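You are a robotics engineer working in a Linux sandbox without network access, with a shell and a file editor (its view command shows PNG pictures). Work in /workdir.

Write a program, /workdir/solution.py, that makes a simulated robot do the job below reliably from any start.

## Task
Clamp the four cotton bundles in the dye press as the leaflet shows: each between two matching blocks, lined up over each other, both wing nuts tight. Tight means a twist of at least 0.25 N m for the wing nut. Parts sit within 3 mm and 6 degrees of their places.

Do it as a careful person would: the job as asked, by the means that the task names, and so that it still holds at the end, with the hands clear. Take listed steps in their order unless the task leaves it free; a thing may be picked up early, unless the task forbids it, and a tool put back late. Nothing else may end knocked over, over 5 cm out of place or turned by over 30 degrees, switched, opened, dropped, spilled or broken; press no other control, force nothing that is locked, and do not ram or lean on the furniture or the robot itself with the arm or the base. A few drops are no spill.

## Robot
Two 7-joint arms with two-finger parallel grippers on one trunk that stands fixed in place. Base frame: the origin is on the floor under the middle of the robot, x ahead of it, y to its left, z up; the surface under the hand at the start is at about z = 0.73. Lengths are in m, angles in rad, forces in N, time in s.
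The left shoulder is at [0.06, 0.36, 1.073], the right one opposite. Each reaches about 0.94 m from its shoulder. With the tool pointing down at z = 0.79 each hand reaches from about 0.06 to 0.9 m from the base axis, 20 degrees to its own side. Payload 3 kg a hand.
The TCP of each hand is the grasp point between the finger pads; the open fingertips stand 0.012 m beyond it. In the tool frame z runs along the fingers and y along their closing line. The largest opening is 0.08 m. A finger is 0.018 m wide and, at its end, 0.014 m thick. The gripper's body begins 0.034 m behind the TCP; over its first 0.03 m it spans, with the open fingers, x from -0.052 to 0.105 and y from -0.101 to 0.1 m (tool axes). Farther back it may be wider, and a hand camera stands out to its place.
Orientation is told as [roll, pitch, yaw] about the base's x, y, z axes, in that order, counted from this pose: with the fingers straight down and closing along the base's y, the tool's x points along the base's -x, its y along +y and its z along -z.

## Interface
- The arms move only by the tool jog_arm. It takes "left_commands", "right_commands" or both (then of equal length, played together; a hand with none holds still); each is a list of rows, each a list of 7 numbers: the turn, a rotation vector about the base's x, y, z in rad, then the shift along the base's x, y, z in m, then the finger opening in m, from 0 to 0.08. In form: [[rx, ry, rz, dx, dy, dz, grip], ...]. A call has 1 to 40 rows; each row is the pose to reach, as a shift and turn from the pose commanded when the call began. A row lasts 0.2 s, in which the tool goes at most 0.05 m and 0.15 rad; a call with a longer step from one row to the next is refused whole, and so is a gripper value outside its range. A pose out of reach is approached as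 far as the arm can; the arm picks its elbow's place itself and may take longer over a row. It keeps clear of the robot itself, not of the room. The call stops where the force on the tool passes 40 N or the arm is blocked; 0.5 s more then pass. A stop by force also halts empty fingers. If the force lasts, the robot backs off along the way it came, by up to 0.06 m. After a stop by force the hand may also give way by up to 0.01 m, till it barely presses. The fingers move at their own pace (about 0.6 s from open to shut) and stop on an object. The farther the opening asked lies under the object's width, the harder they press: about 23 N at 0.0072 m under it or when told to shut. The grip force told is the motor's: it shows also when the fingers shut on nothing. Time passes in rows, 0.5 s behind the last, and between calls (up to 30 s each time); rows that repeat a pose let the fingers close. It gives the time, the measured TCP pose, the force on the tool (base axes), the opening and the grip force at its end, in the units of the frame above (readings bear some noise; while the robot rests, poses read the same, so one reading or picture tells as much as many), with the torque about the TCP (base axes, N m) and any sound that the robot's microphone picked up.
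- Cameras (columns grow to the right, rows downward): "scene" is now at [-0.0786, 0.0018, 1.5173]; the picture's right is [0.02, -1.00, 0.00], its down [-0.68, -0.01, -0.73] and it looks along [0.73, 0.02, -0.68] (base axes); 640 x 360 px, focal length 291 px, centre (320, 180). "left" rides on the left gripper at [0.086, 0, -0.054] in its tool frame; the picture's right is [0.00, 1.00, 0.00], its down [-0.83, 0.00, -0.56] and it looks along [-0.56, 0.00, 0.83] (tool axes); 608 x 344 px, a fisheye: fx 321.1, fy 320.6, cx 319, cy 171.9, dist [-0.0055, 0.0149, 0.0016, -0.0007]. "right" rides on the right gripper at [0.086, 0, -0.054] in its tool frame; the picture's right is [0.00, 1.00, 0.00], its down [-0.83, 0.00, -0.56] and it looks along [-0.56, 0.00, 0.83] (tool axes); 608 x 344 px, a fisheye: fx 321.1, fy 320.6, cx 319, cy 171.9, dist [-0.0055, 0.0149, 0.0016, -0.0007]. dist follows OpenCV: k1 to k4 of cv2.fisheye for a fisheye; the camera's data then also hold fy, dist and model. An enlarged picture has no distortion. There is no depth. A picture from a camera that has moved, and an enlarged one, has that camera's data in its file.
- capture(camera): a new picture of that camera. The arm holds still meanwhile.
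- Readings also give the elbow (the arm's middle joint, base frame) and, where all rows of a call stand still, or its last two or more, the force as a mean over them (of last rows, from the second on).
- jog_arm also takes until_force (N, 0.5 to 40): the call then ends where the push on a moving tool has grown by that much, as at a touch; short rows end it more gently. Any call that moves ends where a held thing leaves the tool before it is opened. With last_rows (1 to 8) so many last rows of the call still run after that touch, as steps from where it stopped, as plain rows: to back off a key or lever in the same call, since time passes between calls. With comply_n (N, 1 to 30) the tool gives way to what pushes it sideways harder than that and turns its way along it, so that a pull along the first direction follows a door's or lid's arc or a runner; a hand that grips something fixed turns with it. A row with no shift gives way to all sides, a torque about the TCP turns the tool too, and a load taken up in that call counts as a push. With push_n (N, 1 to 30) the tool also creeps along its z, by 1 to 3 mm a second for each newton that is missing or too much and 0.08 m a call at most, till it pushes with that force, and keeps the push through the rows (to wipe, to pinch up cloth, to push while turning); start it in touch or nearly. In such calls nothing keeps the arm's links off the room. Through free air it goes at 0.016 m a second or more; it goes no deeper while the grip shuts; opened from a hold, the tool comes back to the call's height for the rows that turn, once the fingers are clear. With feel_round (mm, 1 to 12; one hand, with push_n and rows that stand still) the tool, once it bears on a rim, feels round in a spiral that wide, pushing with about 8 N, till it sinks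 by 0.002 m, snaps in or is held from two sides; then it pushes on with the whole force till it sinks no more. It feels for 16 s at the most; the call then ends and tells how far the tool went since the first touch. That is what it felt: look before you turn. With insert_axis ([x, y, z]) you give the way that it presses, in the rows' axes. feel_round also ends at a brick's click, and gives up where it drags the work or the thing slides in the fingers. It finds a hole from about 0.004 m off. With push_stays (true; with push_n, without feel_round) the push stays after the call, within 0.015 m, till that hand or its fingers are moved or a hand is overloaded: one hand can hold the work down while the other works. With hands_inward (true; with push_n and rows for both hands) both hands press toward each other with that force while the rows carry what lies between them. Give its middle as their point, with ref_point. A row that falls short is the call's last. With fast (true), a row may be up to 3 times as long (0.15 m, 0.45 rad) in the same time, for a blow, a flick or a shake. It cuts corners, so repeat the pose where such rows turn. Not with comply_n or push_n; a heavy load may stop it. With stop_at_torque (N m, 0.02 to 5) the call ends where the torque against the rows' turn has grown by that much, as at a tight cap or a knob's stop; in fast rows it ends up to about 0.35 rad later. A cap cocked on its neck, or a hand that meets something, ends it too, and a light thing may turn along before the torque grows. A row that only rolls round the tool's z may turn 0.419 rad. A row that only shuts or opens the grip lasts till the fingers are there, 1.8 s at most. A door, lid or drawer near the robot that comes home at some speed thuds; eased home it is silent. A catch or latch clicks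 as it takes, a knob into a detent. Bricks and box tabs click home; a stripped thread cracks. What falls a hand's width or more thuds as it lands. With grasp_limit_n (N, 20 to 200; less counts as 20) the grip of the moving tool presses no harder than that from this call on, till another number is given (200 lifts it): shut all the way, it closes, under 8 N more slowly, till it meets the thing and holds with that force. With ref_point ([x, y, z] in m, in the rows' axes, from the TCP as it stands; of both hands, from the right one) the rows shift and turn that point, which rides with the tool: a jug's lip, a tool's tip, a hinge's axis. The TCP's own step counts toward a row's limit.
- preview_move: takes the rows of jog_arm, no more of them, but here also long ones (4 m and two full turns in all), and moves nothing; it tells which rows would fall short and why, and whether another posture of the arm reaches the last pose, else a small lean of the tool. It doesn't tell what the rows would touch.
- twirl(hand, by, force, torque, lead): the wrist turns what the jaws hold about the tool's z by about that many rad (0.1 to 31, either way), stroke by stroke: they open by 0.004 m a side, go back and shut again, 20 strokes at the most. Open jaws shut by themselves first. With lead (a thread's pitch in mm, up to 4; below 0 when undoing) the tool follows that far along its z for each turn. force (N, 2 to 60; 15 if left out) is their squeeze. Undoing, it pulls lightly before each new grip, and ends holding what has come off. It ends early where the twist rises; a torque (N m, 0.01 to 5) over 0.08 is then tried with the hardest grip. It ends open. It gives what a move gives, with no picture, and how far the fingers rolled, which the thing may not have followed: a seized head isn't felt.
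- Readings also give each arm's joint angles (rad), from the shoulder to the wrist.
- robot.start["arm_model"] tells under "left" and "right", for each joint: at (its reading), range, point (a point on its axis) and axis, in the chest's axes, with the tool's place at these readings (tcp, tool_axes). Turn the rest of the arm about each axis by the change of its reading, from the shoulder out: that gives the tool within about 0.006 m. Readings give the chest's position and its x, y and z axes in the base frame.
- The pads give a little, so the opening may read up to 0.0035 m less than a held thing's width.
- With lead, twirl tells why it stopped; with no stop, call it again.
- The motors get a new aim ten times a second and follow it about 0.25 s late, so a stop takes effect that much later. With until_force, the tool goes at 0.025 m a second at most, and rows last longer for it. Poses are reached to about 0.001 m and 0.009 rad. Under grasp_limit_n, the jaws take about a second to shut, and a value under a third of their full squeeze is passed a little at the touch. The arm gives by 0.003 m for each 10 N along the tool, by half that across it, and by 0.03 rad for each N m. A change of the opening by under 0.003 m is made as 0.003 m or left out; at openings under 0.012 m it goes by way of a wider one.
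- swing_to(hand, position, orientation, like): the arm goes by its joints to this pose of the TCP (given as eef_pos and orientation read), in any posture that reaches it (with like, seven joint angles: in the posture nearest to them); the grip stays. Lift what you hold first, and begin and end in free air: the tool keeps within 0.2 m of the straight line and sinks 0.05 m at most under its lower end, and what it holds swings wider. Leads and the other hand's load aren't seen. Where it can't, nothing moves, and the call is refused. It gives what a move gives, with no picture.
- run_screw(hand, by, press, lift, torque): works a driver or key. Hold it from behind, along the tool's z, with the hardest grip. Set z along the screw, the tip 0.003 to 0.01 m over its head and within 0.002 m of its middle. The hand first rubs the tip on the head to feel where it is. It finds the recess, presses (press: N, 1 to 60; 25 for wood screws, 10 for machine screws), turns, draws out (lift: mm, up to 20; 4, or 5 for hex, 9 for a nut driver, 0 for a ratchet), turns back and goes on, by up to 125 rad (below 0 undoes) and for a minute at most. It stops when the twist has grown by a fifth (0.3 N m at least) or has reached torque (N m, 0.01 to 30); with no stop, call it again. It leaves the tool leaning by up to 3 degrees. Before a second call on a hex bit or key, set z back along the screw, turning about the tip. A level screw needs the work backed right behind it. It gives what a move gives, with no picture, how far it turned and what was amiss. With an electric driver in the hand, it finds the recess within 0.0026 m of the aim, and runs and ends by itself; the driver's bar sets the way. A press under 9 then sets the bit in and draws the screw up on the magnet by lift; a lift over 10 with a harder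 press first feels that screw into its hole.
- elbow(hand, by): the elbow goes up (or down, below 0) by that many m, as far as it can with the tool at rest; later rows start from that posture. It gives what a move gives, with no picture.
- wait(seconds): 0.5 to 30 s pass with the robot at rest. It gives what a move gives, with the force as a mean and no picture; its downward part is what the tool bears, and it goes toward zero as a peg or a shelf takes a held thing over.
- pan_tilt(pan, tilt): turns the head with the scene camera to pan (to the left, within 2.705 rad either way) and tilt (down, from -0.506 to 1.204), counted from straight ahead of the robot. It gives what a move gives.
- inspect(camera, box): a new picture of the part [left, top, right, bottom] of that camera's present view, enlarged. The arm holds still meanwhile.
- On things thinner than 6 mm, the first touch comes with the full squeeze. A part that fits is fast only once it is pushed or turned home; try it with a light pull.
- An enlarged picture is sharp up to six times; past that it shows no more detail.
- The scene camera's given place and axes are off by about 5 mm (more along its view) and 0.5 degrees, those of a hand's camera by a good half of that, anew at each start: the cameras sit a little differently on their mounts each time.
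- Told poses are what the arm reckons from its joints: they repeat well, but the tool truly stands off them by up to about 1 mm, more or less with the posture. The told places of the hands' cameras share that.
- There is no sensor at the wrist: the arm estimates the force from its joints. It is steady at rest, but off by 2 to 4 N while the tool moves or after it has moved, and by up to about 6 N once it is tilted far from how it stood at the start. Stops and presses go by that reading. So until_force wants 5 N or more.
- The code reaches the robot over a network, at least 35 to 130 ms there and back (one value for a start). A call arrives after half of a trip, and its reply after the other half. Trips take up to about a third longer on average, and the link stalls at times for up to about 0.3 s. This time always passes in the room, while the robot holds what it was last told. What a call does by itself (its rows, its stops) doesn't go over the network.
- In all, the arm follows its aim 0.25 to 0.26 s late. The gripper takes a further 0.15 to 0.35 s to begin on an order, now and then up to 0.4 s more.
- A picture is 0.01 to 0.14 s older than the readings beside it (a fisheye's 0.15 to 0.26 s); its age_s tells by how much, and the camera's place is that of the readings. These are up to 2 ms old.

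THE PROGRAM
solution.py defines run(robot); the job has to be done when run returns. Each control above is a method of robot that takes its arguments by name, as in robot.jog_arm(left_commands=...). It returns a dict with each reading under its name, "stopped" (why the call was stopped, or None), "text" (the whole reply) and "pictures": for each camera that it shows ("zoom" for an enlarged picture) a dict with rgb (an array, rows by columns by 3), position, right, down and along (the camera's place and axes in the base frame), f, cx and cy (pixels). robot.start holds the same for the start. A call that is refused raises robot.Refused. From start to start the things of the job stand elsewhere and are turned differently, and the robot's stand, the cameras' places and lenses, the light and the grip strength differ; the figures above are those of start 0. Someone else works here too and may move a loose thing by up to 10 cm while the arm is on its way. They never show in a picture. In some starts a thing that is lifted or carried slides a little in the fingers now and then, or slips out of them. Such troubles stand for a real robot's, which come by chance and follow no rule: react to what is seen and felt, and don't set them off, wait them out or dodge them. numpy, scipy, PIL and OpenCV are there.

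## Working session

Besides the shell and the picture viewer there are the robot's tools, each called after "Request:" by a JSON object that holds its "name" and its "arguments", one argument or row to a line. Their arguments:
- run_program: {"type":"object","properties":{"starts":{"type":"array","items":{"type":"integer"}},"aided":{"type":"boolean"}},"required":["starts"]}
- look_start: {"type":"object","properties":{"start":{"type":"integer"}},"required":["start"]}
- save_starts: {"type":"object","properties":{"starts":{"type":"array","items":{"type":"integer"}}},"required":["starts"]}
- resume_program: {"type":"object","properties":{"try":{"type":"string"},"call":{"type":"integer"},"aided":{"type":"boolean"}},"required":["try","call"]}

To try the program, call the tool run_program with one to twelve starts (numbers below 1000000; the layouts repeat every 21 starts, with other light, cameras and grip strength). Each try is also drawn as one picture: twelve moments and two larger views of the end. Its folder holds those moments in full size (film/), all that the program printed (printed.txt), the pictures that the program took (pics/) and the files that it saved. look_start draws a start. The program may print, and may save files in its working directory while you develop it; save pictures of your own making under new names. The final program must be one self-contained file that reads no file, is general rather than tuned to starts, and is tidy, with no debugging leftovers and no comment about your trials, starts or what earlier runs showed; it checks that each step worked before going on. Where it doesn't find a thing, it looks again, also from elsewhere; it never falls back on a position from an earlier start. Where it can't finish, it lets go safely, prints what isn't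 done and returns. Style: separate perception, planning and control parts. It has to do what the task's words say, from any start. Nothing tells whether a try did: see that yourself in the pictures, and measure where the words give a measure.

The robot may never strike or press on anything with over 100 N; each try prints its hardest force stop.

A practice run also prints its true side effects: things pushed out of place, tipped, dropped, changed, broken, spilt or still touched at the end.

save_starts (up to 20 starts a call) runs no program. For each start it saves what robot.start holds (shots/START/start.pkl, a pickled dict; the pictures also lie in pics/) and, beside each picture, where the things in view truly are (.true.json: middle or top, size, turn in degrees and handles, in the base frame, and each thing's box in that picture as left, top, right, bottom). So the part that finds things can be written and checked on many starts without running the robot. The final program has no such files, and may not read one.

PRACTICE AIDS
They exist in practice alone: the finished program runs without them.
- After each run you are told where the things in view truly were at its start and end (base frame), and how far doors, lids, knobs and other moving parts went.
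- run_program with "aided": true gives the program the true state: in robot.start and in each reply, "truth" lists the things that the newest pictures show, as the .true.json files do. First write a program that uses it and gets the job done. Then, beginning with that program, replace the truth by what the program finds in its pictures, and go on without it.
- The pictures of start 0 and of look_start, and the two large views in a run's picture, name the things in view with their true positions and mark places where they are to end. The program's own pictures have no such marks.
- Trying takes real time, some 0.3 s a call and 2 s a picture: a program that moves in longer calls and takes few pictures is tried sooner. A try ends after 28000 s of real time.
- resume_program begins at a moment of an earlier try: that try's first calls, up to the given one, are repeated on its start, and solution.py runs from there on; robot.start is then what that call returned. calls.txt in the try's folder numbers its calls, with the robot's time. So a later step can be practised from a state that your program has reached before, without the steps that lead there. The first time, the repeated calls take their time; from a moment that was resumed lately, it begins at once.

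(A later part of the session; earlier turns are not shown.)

Request:
{"name": "run_program", "arguments": {
  "starts": [2017,2019,2020,2021,2023,2024,2027,2028,2029,2030,2031,2016],
  "aided": true
}}

```text
start 2017: the program ran to its end; ended at 727 s after 528 calls; force stops 0; side effects: none; picture: runs/084_start2017/film.png
truly, at the start (base frame, m): press base middle [0.72, 0.054, 0.817], turned -90.0 degrees; middle board middle [0.778, 0.354, 0.745], turned -90.0 degrees; clamp bar middle [0.782, -0.246, 0.746], turned -90.0 degrees; triangle block middle [0.592, 0.302, 0.746], turned -90.0 degrees; triangle block middle [0.682, 0.223, 0.746], turned -120.0 degrees; cotton bundle middle [0.587, -0.187, 0.748], turned -96.0 degrees; hexagon block middle [0.677, 0.459, 0.746], turned -65.0 degrees; hexagon block middle [0.588, 0.38, 0.746], turned -95.0 degrees; cotton bundle middle [0.588, -0.287, 0.748], turned -92.0 degrees; round block middle [0.679, 0.303, 0.746], turned -40.0 degrees; round block middle [0.589, 0.224, 0.746], turned -70.0 degrees; cotton bundle middle [0.682, -0.186, 0.748], turned -88.0 degrees; square block middle [0.587, 0.458, 0.746], turned -15.0 degrees; square block middle [0.678, 0.381, 0.746], turned -45.0 degrees; cotton bundle middle [0.683, -0.286, 0.748], turned -84.0 degrees; thick washer middle [0.637, -0.045, 0.743], turned 179.0 degrees
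truly, at the end (base frame, m): press base middle [0.72, 0.054, 0.817], turned -90.0 degrees; middle board middle [0.778, 0.354, 0.745], turned -90.0 degrees; clamp bar middle [0.782, -0.246, 0.746], turned -90.0 degrees; triangle block middle [0.592, 0.302, 0.746], turned -90.0 degrees; triangle block middle [0.682, 0.223, 0.746], turned -120.0 degrees; cotton bundle middle [0.587, -0.187, 0.748], turned -96.0 degrees; hexagon block middle [0.677, 0.459, 0.746], turned -65.0 degrees; hexagon block middle [0.588, 0.38, 0.746], turned -95.0 degrees; cotton bundle middle [0.588, -0.287, 0.748], turned -92.0 degrees; round block middle [0.679, 0.303, 0.746], turned -40.0 degrees; round block middle [0.589, 0.224, 0.746], turned -70.0 degrees; cotton bundle middle [0.682, -0.186, 0.748], turned -88.0 degrees; square block middle [0.587, 0.458, 0.746], turned -15.0 degrees; square block middle [0.678, 0.381, 0.746], turned -45.0 degrees; cotton bundle middle [0.683, -0.286, 0.748], turned -84.0 degrees; thick washer middle [0.637, -0.045, 0.743], turned 179.0 degrees
UNDONE ['fitting a triangle block'] 0
drops 0
cpu 74

start 2019: the program ran to its end; ended at 1322 s after 856 calls; force stops 0; side effects: none; picture: runs/084_start2019/film.png
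truly, at the start (base frame, m): press base middle [0.777, -0.035, 0.817], turned -90.0 degrees; middle board middle [0.837, 0.265, 0.745], turned -90.0 degrees; clamp bar middle [0.836, -0.335, 0.746], turned -90.0 degrees; triangle block middle [0.651, 0.214, 0.746], turned -90.0 degrees; triangle block middle [0.74, 0.134, 0.746], turned -120.0 degrees; cotton bundle middle [0.641, -0.275, 0.748], turned -96.0 degrees; hexagon block middle [0.737, 0.37, 0.746], turned -65.0 degrees; hexagon block middle [0.647, 0.292, 0.746], turned -95.0 degrees; cotton bundle middle [0.641, -0.375, 0.748], turned -92.0 degrees; round block middle [0.737, 0.214, 0.746], turned -40.0 degrees; round block middle [0.647, 0.136, 0.746], turned -70.0 degrees; cotton bundle middle [0.736, -0.275, 0.748], turned -88.0 degrees; square block middle [0.647, 0.37, 0.746], turned -15.0 degrees; square block middle [0.737, 0.292, 0.746], turned -45.0 degrees; cotton bundle middle [0.736, -0.375, 0.748], turned -84.0 degrees; thick washer middle [0.687, -0.13, 0.743], turned 24.0 degrees
truly, at the end (base frame, m): press base middle [0.716, -0.03, 0.817], turned -89.0 degrees; middle board middle [0.837, 0.265, 0.745], turned -90.0 degrees; clamp bar middle [0.836, -0.335, 0.746], turned -90.0 degrees; triangle block middle [0.719, 0.012, 0.767], turned -89.0 degrees; triangle block middle [0.74, 0.134, 0.746], turned -120.0 degrees; cotton bundle middle [0.641, -0.275, 0.748], turned -96.0 degrees; hexagon block middle [0.737, 0.371, 0.746], turned -65.0 degrees; hexagon block middle [0.716, -0.072, 0.767], turned -92.0 degrees; cotton bundle middle [0.641, -0.375, 0.748], turned -92.0 degrees; round block middle [0.737, 0.214, 0.746], turned -40.0 degrees; round block middle [0.647, 0.136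, 0.746], turned -70.0 degrees; cotton bundle middle [0.736, -0.275, 0.748], turned -88.0 degrees; square block middle [0.647, 0.37, 0.746], turned -15.0 degrees; square block middle [0.737, 0.292, 0.746], turned -45.0 degrees; cotton bundle middle [0.736, -0.375, 0.748], turned -84.0 degrees; thick washer middle [0.619, -0.006, 0.743], turned 25.0 degrees
UNDONE ['fitting a hexagon block'] 1
drops 4
cpu 136

start 2020: the program ran to its end; ended at 1641 s after 993 calls; force stops 0; side effects: none; picture: runs/084_start2020/film.png
truly, at the start (base frame, m): press base middle [0.83, -0.04, 0.817], turned -90.0 degrees; middle board middle [0.888, 0.26, 0.745], turned -90.0 degrees; clamp bar middle [0.891, -0.34, 0.746], turned -90.0 degrees; triangle block middle [0.702, 0.208, 0.746], turned -90.0 degrees; triangle block middle [0.792, 0.129, 0.746], turned -120.0 degrees; cotton bundle middle [0.696, -0.281, 0.748], turned -96.0 degrees; hexagon block middle [0.788, 0.365, 0.746], turned -65.0 degrees; hexagon block middle [0.698, 0.286, 0.746], turned -95.0 degrees; cotton bundle middle [0.696, -0.381, 0.748], turned -92.0 degrees; round block middle [0.789, 0.209, 0.746], turned -40.0 degrees; round block middle [0.699, 0.13, 0.746], turned -70.0 degrees; cotton bundle middle [0.791, -0.28, 0.748], turned -88.0 degrees; square block middle [0.698, 0.364, 0.746], turned -15.0 degrees; square block middle [0.788, 0.287, 0.746], turned -45.0 degrees; cotton bundle middle [0.791, -0.38, 0.748], turned -84.0 degrees; thick washer middle [0.698, 0.01, 0.743], turned 71.0 degrees
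truly, at the end (base frame, m): press base middle [0.714, -0.028, 0.817], turned -89.0 degrees; middle board middle [0.715, -0.029, 0.813], turned -89.0 degrees; clamp bar middle [0.715, -0.028, 0.868], turned -90.0 degrees; triangle block middle [0.719, 0.014, 0.767], turned -90.0 degrees; triangle block middle [0.713, 0.009, 0.8], turned 151.0 degrees; cotton bundle middle [0.715, -0.07, 0.838], turned -180.0 degrees; hexagon block middle [0.716, -0.071, 0.8], turned -89.0 degrees; hexagon block middle [0.716, -0.07, 0.767], turned -149.0 degrees; cotton bundle middle [0.715, -0.07, 0.784], turned -89.0 degrees; round block middle [0.715, 0.013, 0.822], turned -39.0 degrees; round block middle [0.714, 0.013, 0.855], turned -69.0 degrees; cotton bundle middle [0.714, 0.014, 0.784], turned -89.0 degrees; square block middle [0.716, -0.071, 0.854], turned 1.0 degrees; square block middle [0.717, -0.071, 0.822], turned 1.0 degrees; cotton bundle middle [0.715, 0.014, 0.838], turned -89.0 degrees; thick washer middle [0.714, 0.08, 0.879], turned 65.0 degrees
UNDONE [] 18
drops 6
cpu 96

start 2021: the program ran to its end; ended at 1600 s after 1000 calls; force stops 0; side effects: none; picture: runs/084_start2021/film.png
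truly, at the start (base frame, m): press base middle [0.673, -0.042, 0.817], turned -90.0 degrees; middle board middle [0.732, 0.258, 0.745], turned -90.0 degrees; clamp bar middle [0.734, -0.342, 0.746], turned -90.0 degrees; triangle block middle [0.546, 0.207, 0.746], turned -90.0 degrees; triangle block middle [0.636, 0.127, 0.746], turned -120.0 degrees; cotton bundle middle [0.539, -0.282, 0.748], turned -96.0 degrees; hexagon block middle [0.632, 0.363, 0.746], turned -65.0 degrees; hexagon block middle [0.542, 0.285, 0.746], turned -95.0 degrees; cotton bundle middle [0.539, -0.382, 0.748], turned -92.0 degrees; round block middle [0.632, 0.207, 0.746], turned -40.0 degrees; round block middle [0.542, 0.129, 0.746], turned -70.0 degrees; cotton bundle middle [0.634, -0.282, 0.748], turned -88.0 degrees; square block middle [0.542, 0.363, 0.746], turned -15.0 degrees; square block middle [0.632, 0.285, 0.746], turned -45.0 degrees; cotton bundle middle [0.634, -0.382, 0.748], turned -84.0 degrees; thick washer middle [0.534, -0.031, 0.743], turned 19.0 degrees
truly, at the end (base frame, m): press base middle [0.673, -0.042, 0.817], turned -90.0 degrees; middle board middle [0.673, -0.042, 0.813], turned -89.0 degrees; clamp bar middle [0.674, -0.041, 0.868], turned -90.0 degrees; triangle block middle [0.677, 0.001, 0.767], turned -90.0 degrees; triangle block middle [0.671, 0.004, 0.8], turned 30.0 degrees; cotton bundle middle [0.674, -0.084, 0.784], turned -90.0 degrees; hexagon block middle [0.674, -0.083, 0.8], turned -90.0 degrees; hexagon block middle [0.673, -0.083, 0.767], turned -89.0 degrees; cotton bundle middle [0.674, -0.084, 0.838], turned -90.0 degrees; round block middle [0.673, 0.0, 0.855], turned -40.0 degrees; round block middle [0.673, 0.0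, 0.822], turned -69.0 degrees; cotton bundle middle [0.673, 0.001, 0.784], turned -90.0 degrees; square block middle [0.674, -0.083, 0.822], turned 1.0 degrees; square block middle [0.673, -0.083, 0.854], turned 0.0 degrees; cotton bundle middle [0.673, 0.001, 0.838], turned -89.0 degrees; thick washer middle [0.673, 0.067, 0.88], turned 15.0 degrees
UNDONE [] 18
drops 13
cpu 67

start 2023: the program ran to its end; ended at 1528 s after 908 calls; force stops 0; side effects: none; picture: runs/084_start2023/film.png
truly, at the start (base frame, m): press base middle [0.778, -0.004, 0.817], turned -89.0 degrees; middle board middle [0.831, 0.297, 0.745], turned -89.0 degrees; clamp bar middle [0.844, -0.302, 0.746], turned -89.0 degrees; triangle block middle [0.646, 0.242, 0.746], turned -89.0 degrees; triangle block middle [0.737, 0.164, 0.746], turned -119.0 degrees; cotton bundle middle [0.648, -0.247, 0.748], turned -95.0 degrees; hexagon block middle [0.729, 0.4, 0.746], turned -64.0 degrees; hexagon block middle [0.64, 0.32, 0.746], turned -94.0 degrees; cotton bundle middle [0.65, -0.347, 0.748], turned -91.0 degrees; round block middle [0.732, 0.244, 0.746], turned -39.0 degrees; round block middle [0.644, 0.164, 0.746], turned -69.0 degrees; cotton bundle middle [0.743, -0.245, 0.748], turned -87.0 degrees; square block middle [0.639, 0.398, 0.746], turned -14.0 degrees; square block middle [0.73, 0.322, 0.746], turned -44.0 degrees; cotton bundle middle [0.745, -0.345, 0.748], turned -83.0 degrees; thick washer middle [0.625, 0.063, 0.743], turned 145.0 degrees
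truly, at the end (base frame, m): press base middle [0.732, -0.001, 0.817], turned -89.0 degrees; middle board middle [0.831, 0.298, 0.745], turned -89.0 degrees; clamp bar middle [0.845, -0.302, 0.746], turned -89.0 degrees; triangle block middle [0.735, 0.041, 0.767], turned -89.0 degrees; triangle block middle [0.736, 0.041, 0.8], turned -89.0 degrees; cotton bundle middle [0.734, -0.044, 0.784], turned -89.0 degrees; hexagon block middle [0.733, 0.231, 0.76], turned -68.0 degrees; hexagon block middle [0.734, -0.044, 0.767], turned -88.0 degrees; cotton bundle middle [0.65, -0.346, 0.748], turned -91.0 degrees; round block middle [0.732, 0.243, 0.746], turned -38.0 degrees; round block middle [0.644, 0.165, 0.746], turned -69.0 degrees; cotton bundle middle [0.731, 0.041, 0.784], turned -88.0 degrees; square block middle [0.639, 0.398, 0.746], turned -14.0 degrees; square block middle [0.73, 0.323, 0.746], turned -44.0 degrees; cotton bundle middle [0.745, -0.344, 0.748], turned -83.0 degrees; thick washer middle [0.625, 0.063, 0.743], turned 145.0 degrees
UNDONE ['fitting a hexagon block'] 5
drops 6
cpu 190

start 2024: the program ran to its end; ended at 2016 s after 1238 calls; force stops 0; side effects: none; picture: runs/084_start2024/film.png
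truly, at the start (base frame, m): press base middle [0.717, -0.037, 0.817], turned -89.0 degrees; middle board middle [0.774, 0.264, 0.745], turned -89.0 degrees; clamp bar middle [0.78, -0.336, 0.746], turned -89.0 degrees; triangle block middle [0.589, 0.211, 0.746], turned -89.0 degrees; triangle block middle [0.679, 0.132, 0.746], turned -119.0 degrees; cotton bundle middle [0.585, -0.278, 0.748], turned -95.0 degrees; hexagon block middle [0.673, 0.368, 0.746], turned -64.0 degrees; hexagon block middle [0.584, 0.289, 0.746], turned -94.0 degrees; cotton bundle middle [0.586, -0.378, 0.748], turned -91.0 degrees; round block middle [0.675, 0.212, 0.746], turned -39.0 degrees; round block middle [0.585, 0.133, 0.746], turned -69.0 degrees; cotton bundle middle [0.68, -0.277, 0.748], turned -87.0 degrees; square block middle [0.583, 0.367, 0.746], turned -14.0 degrees; square block middle [0.674, 0.29, 0.746], turned -44.0 degrees; cotton bundle middle [0.681, -0.377, 0.748], turned -83.0 degrees; thick washer middle [0.538, -0.181, 0.743], turned -136.0 degrees
truly, at the end (base frame, m): press base middle [0.717, -0.037, 0.817], turned -89.0 degrees; middle board middle [0.717, -0.036, 0.813], turned -90.0 degrees; clamp bar middle [0.845, -0.049, 0.746], turned -82.0 degrees; triangle block middle [0.721, 0.005, 0.767], turned -90.0 degrees; triangle block middle [0.716, 0.009, 0.8], turned 31.0 degrees; cotton bundle middle [0.718, -0.079, 0.784], turned -89.0 degrees; hexagon block middle [0.717, -0.078, 0.8], turned -89.0 degrees; hexagon block middle [0.717, -0.078, 0.767], turned -89.0 degrees; cotton bundle middle [0.717, -0.078, 0.838], turned -88.0 degrees; round block middle [0.716, 0.005, 0.855], turned -41.0 degrees; round block middle [0.716,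 0.006, 0.822], turned -71.0 degrees; cotton bundle middle [0.717, 0.006, 0.784], turned -90.0 degrees; square block middle [0.717, -0.077, 0.822], turned 1.0 degrees; square block middle [0.717, -0.078, 0.855], turned -89.0 degrees; cotton bundle middle [0.716, 0.005, 0.838], turned -88.0 degrees; thick washer middle [0.538, -0.181, 0.743], turned -136.0 degrees
UNDONE ['fitting a clamp bar'] 13
drops 9
cpu 270

start 2027: the program ran to its end; ended at 2664 s after 1579 calls; force stops 0; side effects: none; picture: runs/084_start2027/film.png
truly, at the start (base frame, m): press base middle [0.731, 0.016, 0.817], turned -90.0 degrees; middle board middle [0.791, 0.316, 0.745], turned -90.0 degrees; clamp bar middle [0.791, -0.284, 0.746], turned -90.0 degrees; triangle block middle [0.605, 0.265, 0.746], turned -90.0 degrees; triangle block middle [0.695, 0.185, 0.746], turned -120.0 degrees; cotton bundle middle [0.596, -0.224, 0.748], turned -96.0 degrees; hexagon block middle [0.691, 0.421, 0.746], turned -65.0 degrees; hexagon block middle [0.601, 0.343, 0.746], turned -95.0 degrees; cotton bundle middle [0.596, -0.324, 0.748], turned -92.0 degrees; round block middle [0.691, 0.265, 0.746], turned -40.0 degrees; round block middle [0.601, 0.187, 0.746], turned -70.0 degrees; cotton bundle middle [0.691, -0.224, 0.748], turned -88.0 degrees; square block middle [0.601, 0.421, 0.746], turned -15.0 degrees; square block middle [0.691, 0.343, 0.746], turned -45.0 degrees; cotton bundle middle [0.691, -0.324, 0.748], turned -84.0 degrees; thick washer middle [0.517, 0.029, 0.743], turned -152.0 degrees
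truly, at the end (base frame, m): press base middle [0.742, 0.009, 0.817], turned -85.0 degrees; middle board middle [0.742, 0.008, 0.813], turned -85.0 degrees; clamp bar middle [0.742, 0.009, 0.868], turned -85.0 degrees; triangle block middle [0.74, 0.046, 0.8], turned 155.0 degrees; triangle block middle [0.736, 0.053, 0.767], turned 35.0 degrees; cotton bundle middle [0.741, 0.05, 0.784], turned -84.0 degrees; hexagon block middle [0.743, -0.034, 0.8], turned -86.0 degrees; hexagon block middle [0.745, -0.033, 0.767], turned -85.0 degrees; cotton bundle middle [0.746, -0.034, 0.838], turned -85.0 degrees; round block middle [0.738, 0.05, 0.855], turned -34.0 degrees; round block middle [0.739, 0.049, 0.822], turned -74.0 degrees; cotton bundle middle [0.739, 0.05, 0.838], turned -85.0 degrees; square block middle [0.745, -0.034, 0.854], turned 5.0 degrees; square block middle [0.745, -0.034, 0.822], turned -85.0 degrees; cotton bundle middle [0.743, -0.033, 0.784], turned -86.0 degrees; thick washer middle [0.733, 0.116, 0.88], turned -146.0 degrees
UNDONE [] 18
drops 14
cpu 204

start 2028: the program crashed; ended at 941 s after 590 calls; force stops 0; side effects: none; picture: runs/084_start2028/film.png
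truly, at the start (base frame, m): press base middle [0.732, -0.064, 0.817], turned -91.0 degrees; middle board middle [0.797, 0.235, 0.745], turned -91.0 degrees; clamp bar middle [0.787, -0.365, 0.746], turned -91.0 degrees; triangle block middle [0.61, 0.187, 0.746], turned -91.0 degrees; triangle block middle [0.698, 0.105, 0.746], turned -121.0 degrees; cotton bundle middle [0.593, -0.302, 0.748], turned -97.0 degrees; hexagon block middle [0.699, 0.341, 0.746], turned -66.0 degrees; hexagon block middle [0.608, 0.265, 0.746], turned -96.0 degrees; cotton bundle middle [0.591, -0.402, 0.748], turned -93.0 degrees; round block middle [0.696, 0.185, 0.746], turned -41.0 degrees; round block middle [0.605, 0.109, 0.746], turned -71.0 degrees; cotton bundle middle [0.688, -0.304, 0.748], turned -89.0 degrees; square block middle [0.609, 0.343, 0.746], turned -16.0 degrees; square block middle [0.698, 0.263, 0.746], turned -46.0 degrees; cotton bundle middle [0.686, -0.404, 0.748], turned -85.0 degrees; thick washer middle [0.545, -0.19, 0.743], turned 62.0 degrees
truly, at the end (base frame, m): press base middle [0.704, -0.046, 0.817], turned -90.0 degrees; middle board middle [0.705, -0.046, 0.813], turned -90.0 degrees; clamp bar middle [0.787, -0.365, 0.746], turned -91.0 degrees; triangle block middle [0.709, -0.004, 0.767], turned -90.0 degrees; triangle block middle [0.709, -0.004, 0.8], turned -90.0 degrees; cotton bundle middle [0.704, -0.089, 0.784], turned -90.0 degrees; hexagon block middle [0.704, -0.087, 0.8], turned -91.0 degrees; hexagon block middle [0.703, -0.088, 0.767], turned -91.0 degrees; cotton bundle middle [0.591, -0.402, 0.748], turned -93.0 degrees; round block middle [0.697, 0.187, 0.746], turned -42.0 degrees; round block middle [0.705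, -0.004, 0.822], turned -71.0 degrees; cotton bundle middle [0.704, -0.004, 0.784], turned -90.0 degrees; square block middle [0.609, 0.343, 0.746], turned -16.0 degrees; square block middle [0.698, 0.264, 0.746], turned -46.0 degrees; cotton bundle middle [0.686, -0.403, 0.748], turned -85.0 degrees; thick washer middle [0.545, -0.19, 0.743], turned 62.0 degrees
drops 9
h.stack))
                        ~~~~^^^^^
  File "solution.py", line 2569, in work
    fitter.take_stock()
    ~~~~~~~~~~~~~~~~~^^
  File "solution.py", line 2229, in take_stock
    self.seek_missing()  # first, as a part that has fallen on the press hides others
    ~~~~~~~~~~~~~~~~~^^
  File "solution.py", line 2275, in seek_missing
    self.eyes.survey(hand, bench)
    ~~~~~~~~~~~~~~~~^^^^^^^^^^^^^
  File "solution.py", line 1236, in survey
    fits = {kind: fit_blob(view, blob, kind, bench) for kind in kinds}
                  ~~~~~~~~^^^^^^^^^^^^^^^^^^^^^^^^^
  File "solution.py", line 990, in fit_blob
    for start in search(view, kind.shape, guesses, 0.005)[:6]:
                 ~~~~~~^^^^^^^^^^^^^^^^^^^^^^^^^^^^^^^^^^
  File "solution.py", line 747, in search
    size = view.pixel_size(guesses[0][:3, 3])
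                           ~~~~~~~^^^
IndexError: list index out of range

cpu 71

start 2029: the program ran to its end; ended at 1663 s after 966 calls; force stops 0; side effects: none; picture: runs/084_start2029/film.png
truly, at the start (base frame, m): press base middle [0.828, -0.014, 0.817], turned -89.0 degrees; middle board middle [0.883, 0.287, 0.745], turned -89.0 degrees; clamp bar middle [0.893, -0.313, 0.746], turned -89.0 degrees; triangle block middle [0.698, 0.232, 0.746], turned -89.0 degrees; triangle block middle [0.788, 0.154, 0.746], turned -119.0 degrees; cotton bundle middle [0.697, -0.257, 0.748], turned -95.0 degrees; hexagon block middle [0.781, 0.39, 0.746], turned -64.0 degrees; hexagon block middle [0.692, 0.31, 0.746], turned -94.0 degrees; cotton bundle middle [0.698, -0.357, 0.748], turned -91.0 degrees; round block middle [0.784, 0.234, 0.746], turned -39.0 degrees; round block middle [0.695, 0.154, 0.746], turned -69.0 degrees; cotton bundle middle [0.792, -0.255, 0.748], turned -87.0 degrees; square block middle [0.691, 0.388, 0.746], turned -14.0 degrees; square block middle [0.782, 0.312, 0.746], turned -44.0 degrees; cotton bundle middle [0.793, -0.355, 0.748], turned -83.0 degrees; thick washer middle [0.71, 0.039, 0.743], turned -32.0 degrees
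truly, at the end (base frame, m): press base middle [0.705, -0.045, 0.817], turned -92.0 degrees; middle board middle [0.883, 0.287, 0.745], turned -89.0 degrees; clamp bar middle [0.893, -0.313, 0.746], turned -89.0 degrees; triangle block middle [0.711, -0.003, 0.767], turned -92.0 degrees; triangle block middle [0.665, 0.0, 0.772], turned -86.0 degrees; cotton bundle middle [0.692, -0.055, 0.781], turned -98.0 degrees; hexagon block middle [0.781, 0.39, 0.746], turned -64.0 degrees; hexagon block middle [0.703, -0.088, 0.767], turned -92.0 degrees; cotton bundle middle [0.698, -0.357, 0.748], turned -91.0 degrees; round block middle [0.784, 0.234, 0.746], turned -39.0 degrees; round block middle [0.695, 0.154, 0.746], turned -69.0 degrees; cotton bundle middle [0.732, 0.019, 0.781], turned -83.0 degrees; square block middle [0.691, 0.388, 0.746], turned -14.0 degrees; square block middle [0.782, 0.312, 0.746], turned -44.0 degrees; cotton bundle middle [0.793, -0.355, 0.748], turned -83.0 degrees; thick washer middle [0.742, 0.192, 0.743], turned -32.0 degrees
UNDONE ['fitting a triangle block'] 1
drops 5
cpu 297

start 2030: the program ran to its end; ended at 1612 s after 885 calls; force stops 0; side effects: none; picture: runs/084_start2030/film.png
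truly, at the start (base frame, m): press base middle [0.813, 0.016, 0.817], turned -90.0 degrees; middle board middle [0.873, 0.316, 0.745], turned -90.0 degrees; clamp bar middle [0.873, -0.284, 0.746], turned -90.0 degrees; triangle block middle [0.687, 0.265, 0.746], turned -90.0 degrees; triangle block middle [0.776, 0.185, 0.746], turned -120.0 degrees; cotton bundle middle [0.678, -0.224, 0.748], turned -96.0 degrees; hexagon block middle [0.773, 0.421, 0.746], turned -65.0 degrees; hexagon block middle [0.683, 0.343, 0.746], turned -95.0 degrees; cotton bundle middle [0.678, -0.324, 0.748], turned -92.0 degrees; round block middle [0.773, 0.265, 0.746], turned -40.0 degrees; round block middle [0.683, 0.187, 0.746], turned -70.0 degrees; cotton bundle middle [0.773, -0.224, 0.748], turned -88.0 degrees; square block middle [0.683, 0.421, 0.746], turned -15.0 degrees; square block middle [0.773, 0.343, 0.746], turned -45.0 degrees; cotton bundle middle [0.773, -0.324, 0.748], turned -84.0 degrees; thick washer middle [0.729, 0.125, 0.743], turned 158.0 degrees
truly, at the end (base frame, m): press base middle [0.725, -0.015, 0.817], turned -91.0 degrees; middle board middle [0.873, 0.316, 0.745], turned -90.0 degrees; clamp bar middle [0.873, -0.284, 0.746], turned -90.0 degrees; triangle block middle [0.73, 0.027, 0.767], turned -91.0 degrees; triangle block middle [0.724, 0.03, 0.8], turned 29.0 degrees; cotton bundle middle [0.726, 0.027, 0.784], turned -91.0 degrees; hexagon block middle [0.727, -0.024, 0.8], turned -90.0 degrees; hexagon block middle [0.724, -0.057, 0.767], turned -91.0 degrees; cotton bundle middle [0.724, -0.057, 0.784], turned -91.0 degrees; round block middle [0.773, 0.265, 0.746], turned -40.0 degrees; round block middle [0.683, 0.187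, 0.746], turned -70.0 degrees; cotton bundle middle [0.674, 0.277, 0.748], turned -90.0 degrees; square block middle [0.683, 0.421, 0.746], turned -15.0 degrees; square block middle [0.773, 0.343, 0.746], turned -45.0 degrees; cotton bundle middle [0.773, -0.324, 0.748], turned -84.0 degrees; thick washer middle [0.729, 0.194, 0.743], turned 158.0 degrees
UNDONE ['fitting a hexagon block'] 5
drops 6
cpu 352

start 2031: the program ran to its end; ended at 1478 s after 932 calls; force stops 0; side effects: none; picture: runs/084_start2031/film.png
truly, at the start (base frame, m): press base middle [0.626, -0.039, 0.817], turned -91.0 degrees; middle board middle [0.692, 0.26, 0.745], turned -91.0 degrees; clamp bar middle [0.681, -0.34, 0.746], turned -91.0 degrees; triangle block middle [0.505, 0.213, 0.746], turned -91.0 degrees; triangle block middle [0.593, 0.131, 0.746], turned -121.0 degrees; cotton bundle middle [0.487, -0.276, 0.748], turned -97.0 degrees; hexagon block middle [0.593, 0.367, 0.746], turned -66.0 degrees; hexagon block middle [0.502, 0.291, 0.746], turned -96.0 degrees; cotton bundle middle [0.486, -0.376, 0.748], turned -93.0 degrees; round block middle [0.591, 0.211, 0.746], turned -41.0 degrees; round block middle [0.499, 0.135, 0.746], turned -71.0 degrees; cotton bundle middle [0.582, -0.278, 0.748], turned -89.0 degrees; square block middle [0.503, 0.369, 0.746], turned -16.0 degrees; square block middle [0.592, 0.289, 0.746], turned -46.0 degrees; cotton bundle middle [0.581, -0.378, 0.748], turned -85.0 degrees; thick washer middle [0.449, 0.076, 0.743], turned -108.0 degrees
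truly, at the end (base frame, m): press base middle [0.622, -0.039, 0.817], turned -89.0 degrees; middle board middle [0.622, -0.038, 0.813], turned -89.0 degrees; clamp bar middle [0.621, -0.04, 0.868], turned -89.0 degrees; triangle block middle [0.625, 0.002, 0.767], turned -89.0 degrees; triangle block middle [0.619, 0.004, 0.8], turned 31.0 degrees; cotton bundle middle [0.623, -0.081, 0.784], turned -89.0 degrees; hexagon block middle [0.623, -0.081, 0.8], turned -89.0 degrees; hexagon block middle [0.623, -0.082, 0.767], turned -88.0 degrees; cotton bundle middle [0.621, 0.001, 0.838], turned -88.0 degrees; round block middle [0.621, 0.0, 0.855], turned -40.0 degrees; round block middle [0.621, 0.003, 0.822], turned -69.0 degrees; cotton bundle middle [0.621, 0.001, 0.784], turned -89.0 degrees; square block middle [0.622, -0.08, 0.822], turned 2.0 degrees; square block middle [0.622, -0.08, 0.854], turned 2.0 degrees; cotton bundle middle [0.622, -0.081, 0.838], turned -178.0 degrees; thick washer middle [0.621, 0.068, 0.88], turned -102.0 degrees
UNDONE [] 18
drops 8
cpu 61

start 2016: the program crashed; ended at 1361 s after 806 calls; force stops 0; side effects: none; picture: runs/084_start2016/film.png
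truly, at the start (base frame, m): press base middle [0.794, 0.054, 0.817], turned 177.0 degrees; middle board middle [0.841, 0.314, 0.745], turned -91.0 degrees; clamp bar middle [0.829, -0.286, 0.746], turned -91.0 degrees; triangle block middle [0.654, 0.267, 0.746], turned -91.0 degrees; triangle block middle [0.742, 0.185, 0.746], turned -121.0 degrees; cotton bundle middle [0.635, -0.222, 0.748], turned -97.0 degrees; hexagon block middle [0.744, 0.421, 0.746], turned -66.0 degrees; hexagon block middle [0.652, 0.345, 0.746], turned -96.0 degrees; cotton bundle middle [0.633, -0.322, 0.748], turned -93.0 degrees; round block middle [0.74, 0.265, 0.746], turned -41.0 degrees; round block middle [0.649, 0.189, 0.746], turned -71.0 degrees; cotton bundle middle [0.73, -0.224, 0.748], turned -89.0 degrees; square block middle [0.654, 0.423, 0.746], turned -16.0 degrees; square block middle [0.742, 0.343, 0.746], turned -46.0 degrees; cotton bundle middle [0.728, -0.324, 0.748], turned -85.0 degrees; thick washer middle [0.702, -0.024, 0.743], turned 9.0 degrees
truly, at the end (base frame, m): press base middle [0.73, -0.064, 0.817], turned -85.0 degrees; middle board middle [0.731, -0.064, 0.813], turned -85.0 degrees; clamp bar middle [0.731, -0.065, 0.868], turned -85.0 degrees; triangle block middle [0.731, -0.022, 0.767], turned -86.0 degrees; triangle block middle [0.726, -0.018, 0.8], turned 34.0 degrees; cotton bundle middle [0.734, -0.106, 0.784], turned -85.0 degrees; hexagon block middle [0.734, -0.105, 0.8], turned -85.0 degrees; hexagon block middle [0.734, -0.106, 0.767], turned -86.0 degrees; cotton bundle middle [0.734, -0.106, 0.838], turned -85.0 degrees; round block middle [0.727, -0.022, 0.854], turned -37.0 degrees; round block middle [0.727, -0.022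, 0.822], turned -67.0 degrees; cotton bundle middle [0.727, -0.021, 0.784], turned -86.0 degrees; square block middle [0.734, -0.106, 0.822], turned 3.0 degrees; square block middle [0.734, -0.105, 0.854], turned 95.0 degrees; cotton bundle middle [0.728, -0.021, 0.838], turned -85.0 degrees; thick washer middle [0.721, 0.044, 0.879], turned 13.0 degrees
drops 9
h.stack))
                        ~~~~^^^^^
  File "solution.py", line 2569, in work
    fitter.take_stock()
    ~~~~~~~~~~~~~~~~~^^
  File "solution.py", line 2229, in take_stock
    self.seek_missing()  # first, as a part that has fallen on the press hides others
    ~~~~~~~~~~~~~~~~~^^
  File "solution.py", line 2275, in seek_missing
    self.eyes.survey(hand, bench)
    ~~~~~~~~~~~~~~~~^^^^^^^^^^^^^
  File "solution.py", line 1236, in survey
    fits = {kind: fit_blob(view, blob, kind, bench) for kind in kinds}
                  ~~~~~~~~^^^^^^^^^^^^^^^^^^^^^^^^^
  File "solution.py", line 990, in fit_blob
    for start in search(view, kind.shape, guesses, 0.005)[:6]:
                 ~~~~~~^^^^^^^^^^^^^^^^^^^^^^^^^^^^^^^^^^
  File "solution.py", line 747, in search
    size = view.pixel_size(guesses[0][:3, 3])
                           ~~~~~~~^^^
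IndexError: list index out of range

cpu 140
```

```bash
cd /workdir
head -60 runs/084_start2017/log.txt | cut -c1-200; grep TROUBLE runs/084_start2017/log.txt | cut -c1-200
```

```text
8 missing ['press base']
12 missing ['press base']
18 missing ['press base']
24 missing ['press base']
28 missing ['press base']
34 missing ['press base']
39 missing ['press base']
45 missing ['press base']
49 missing ['press base']
55 missing ['press base']
59 missing ['press base']
65 missing ['press base']
68 TROUBLE the press isn't in view 
74 missing ['press base']
78 missing ['press base']
84 missing ['press base']
90 missing ['press base']
94 missing ['press base']
100 missing ['press base']
105 missing ['press base']
111 missing ['press base']
115 missing ['press base']
121 missing ['press base']
125 missing ['press base']
131 missing ['press base']
134 TROUBLE the press isn't in view 
140 missing ['press base']
144 missing ['press base']
148 missing ['press base']
154 missing ['press base']
158 missing ['press base']
164 missing ['press base']
169 missing ['press base']
175 missing ['press base']
179 missing ['press base']
185 missing ['press base']
189 missing ['press base']
195 missing ['press base']
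198 TROUBLE the press isn't in view 
204 missing ['press base']
208 missing ['press base']
214 missing ['press base']
220 missing ['press base']
224 missing ['press base']
230 missing ['press base']
235 missing ['press base']
241 missing ['press base']
245 missing ['press base']
251 missing ['press base']
255 missing ['press base']
261 missing ['press base']
264 TROUBLE the press isn't in view 
270 missing ['press base']
274 missing ['press base']
280 missing ['press base']
286 missing ['press base']
290 missing ['press base']
296 missing ['press base']
301 missing ['press base']
307 missing ['press base']
68 TROUBLE the press isn't in view 
134 TROUBLE the press isn't in view 
198 TROUBLE the press isn't in view 
264 TROUBLE the press isn't in view 
330 TROUBLE the press isn't in view 
396 TROUBLE the press isn't in view 
460 TROUBLE the press isn't in view 
526 TROUBLE the press isn't in view 
```

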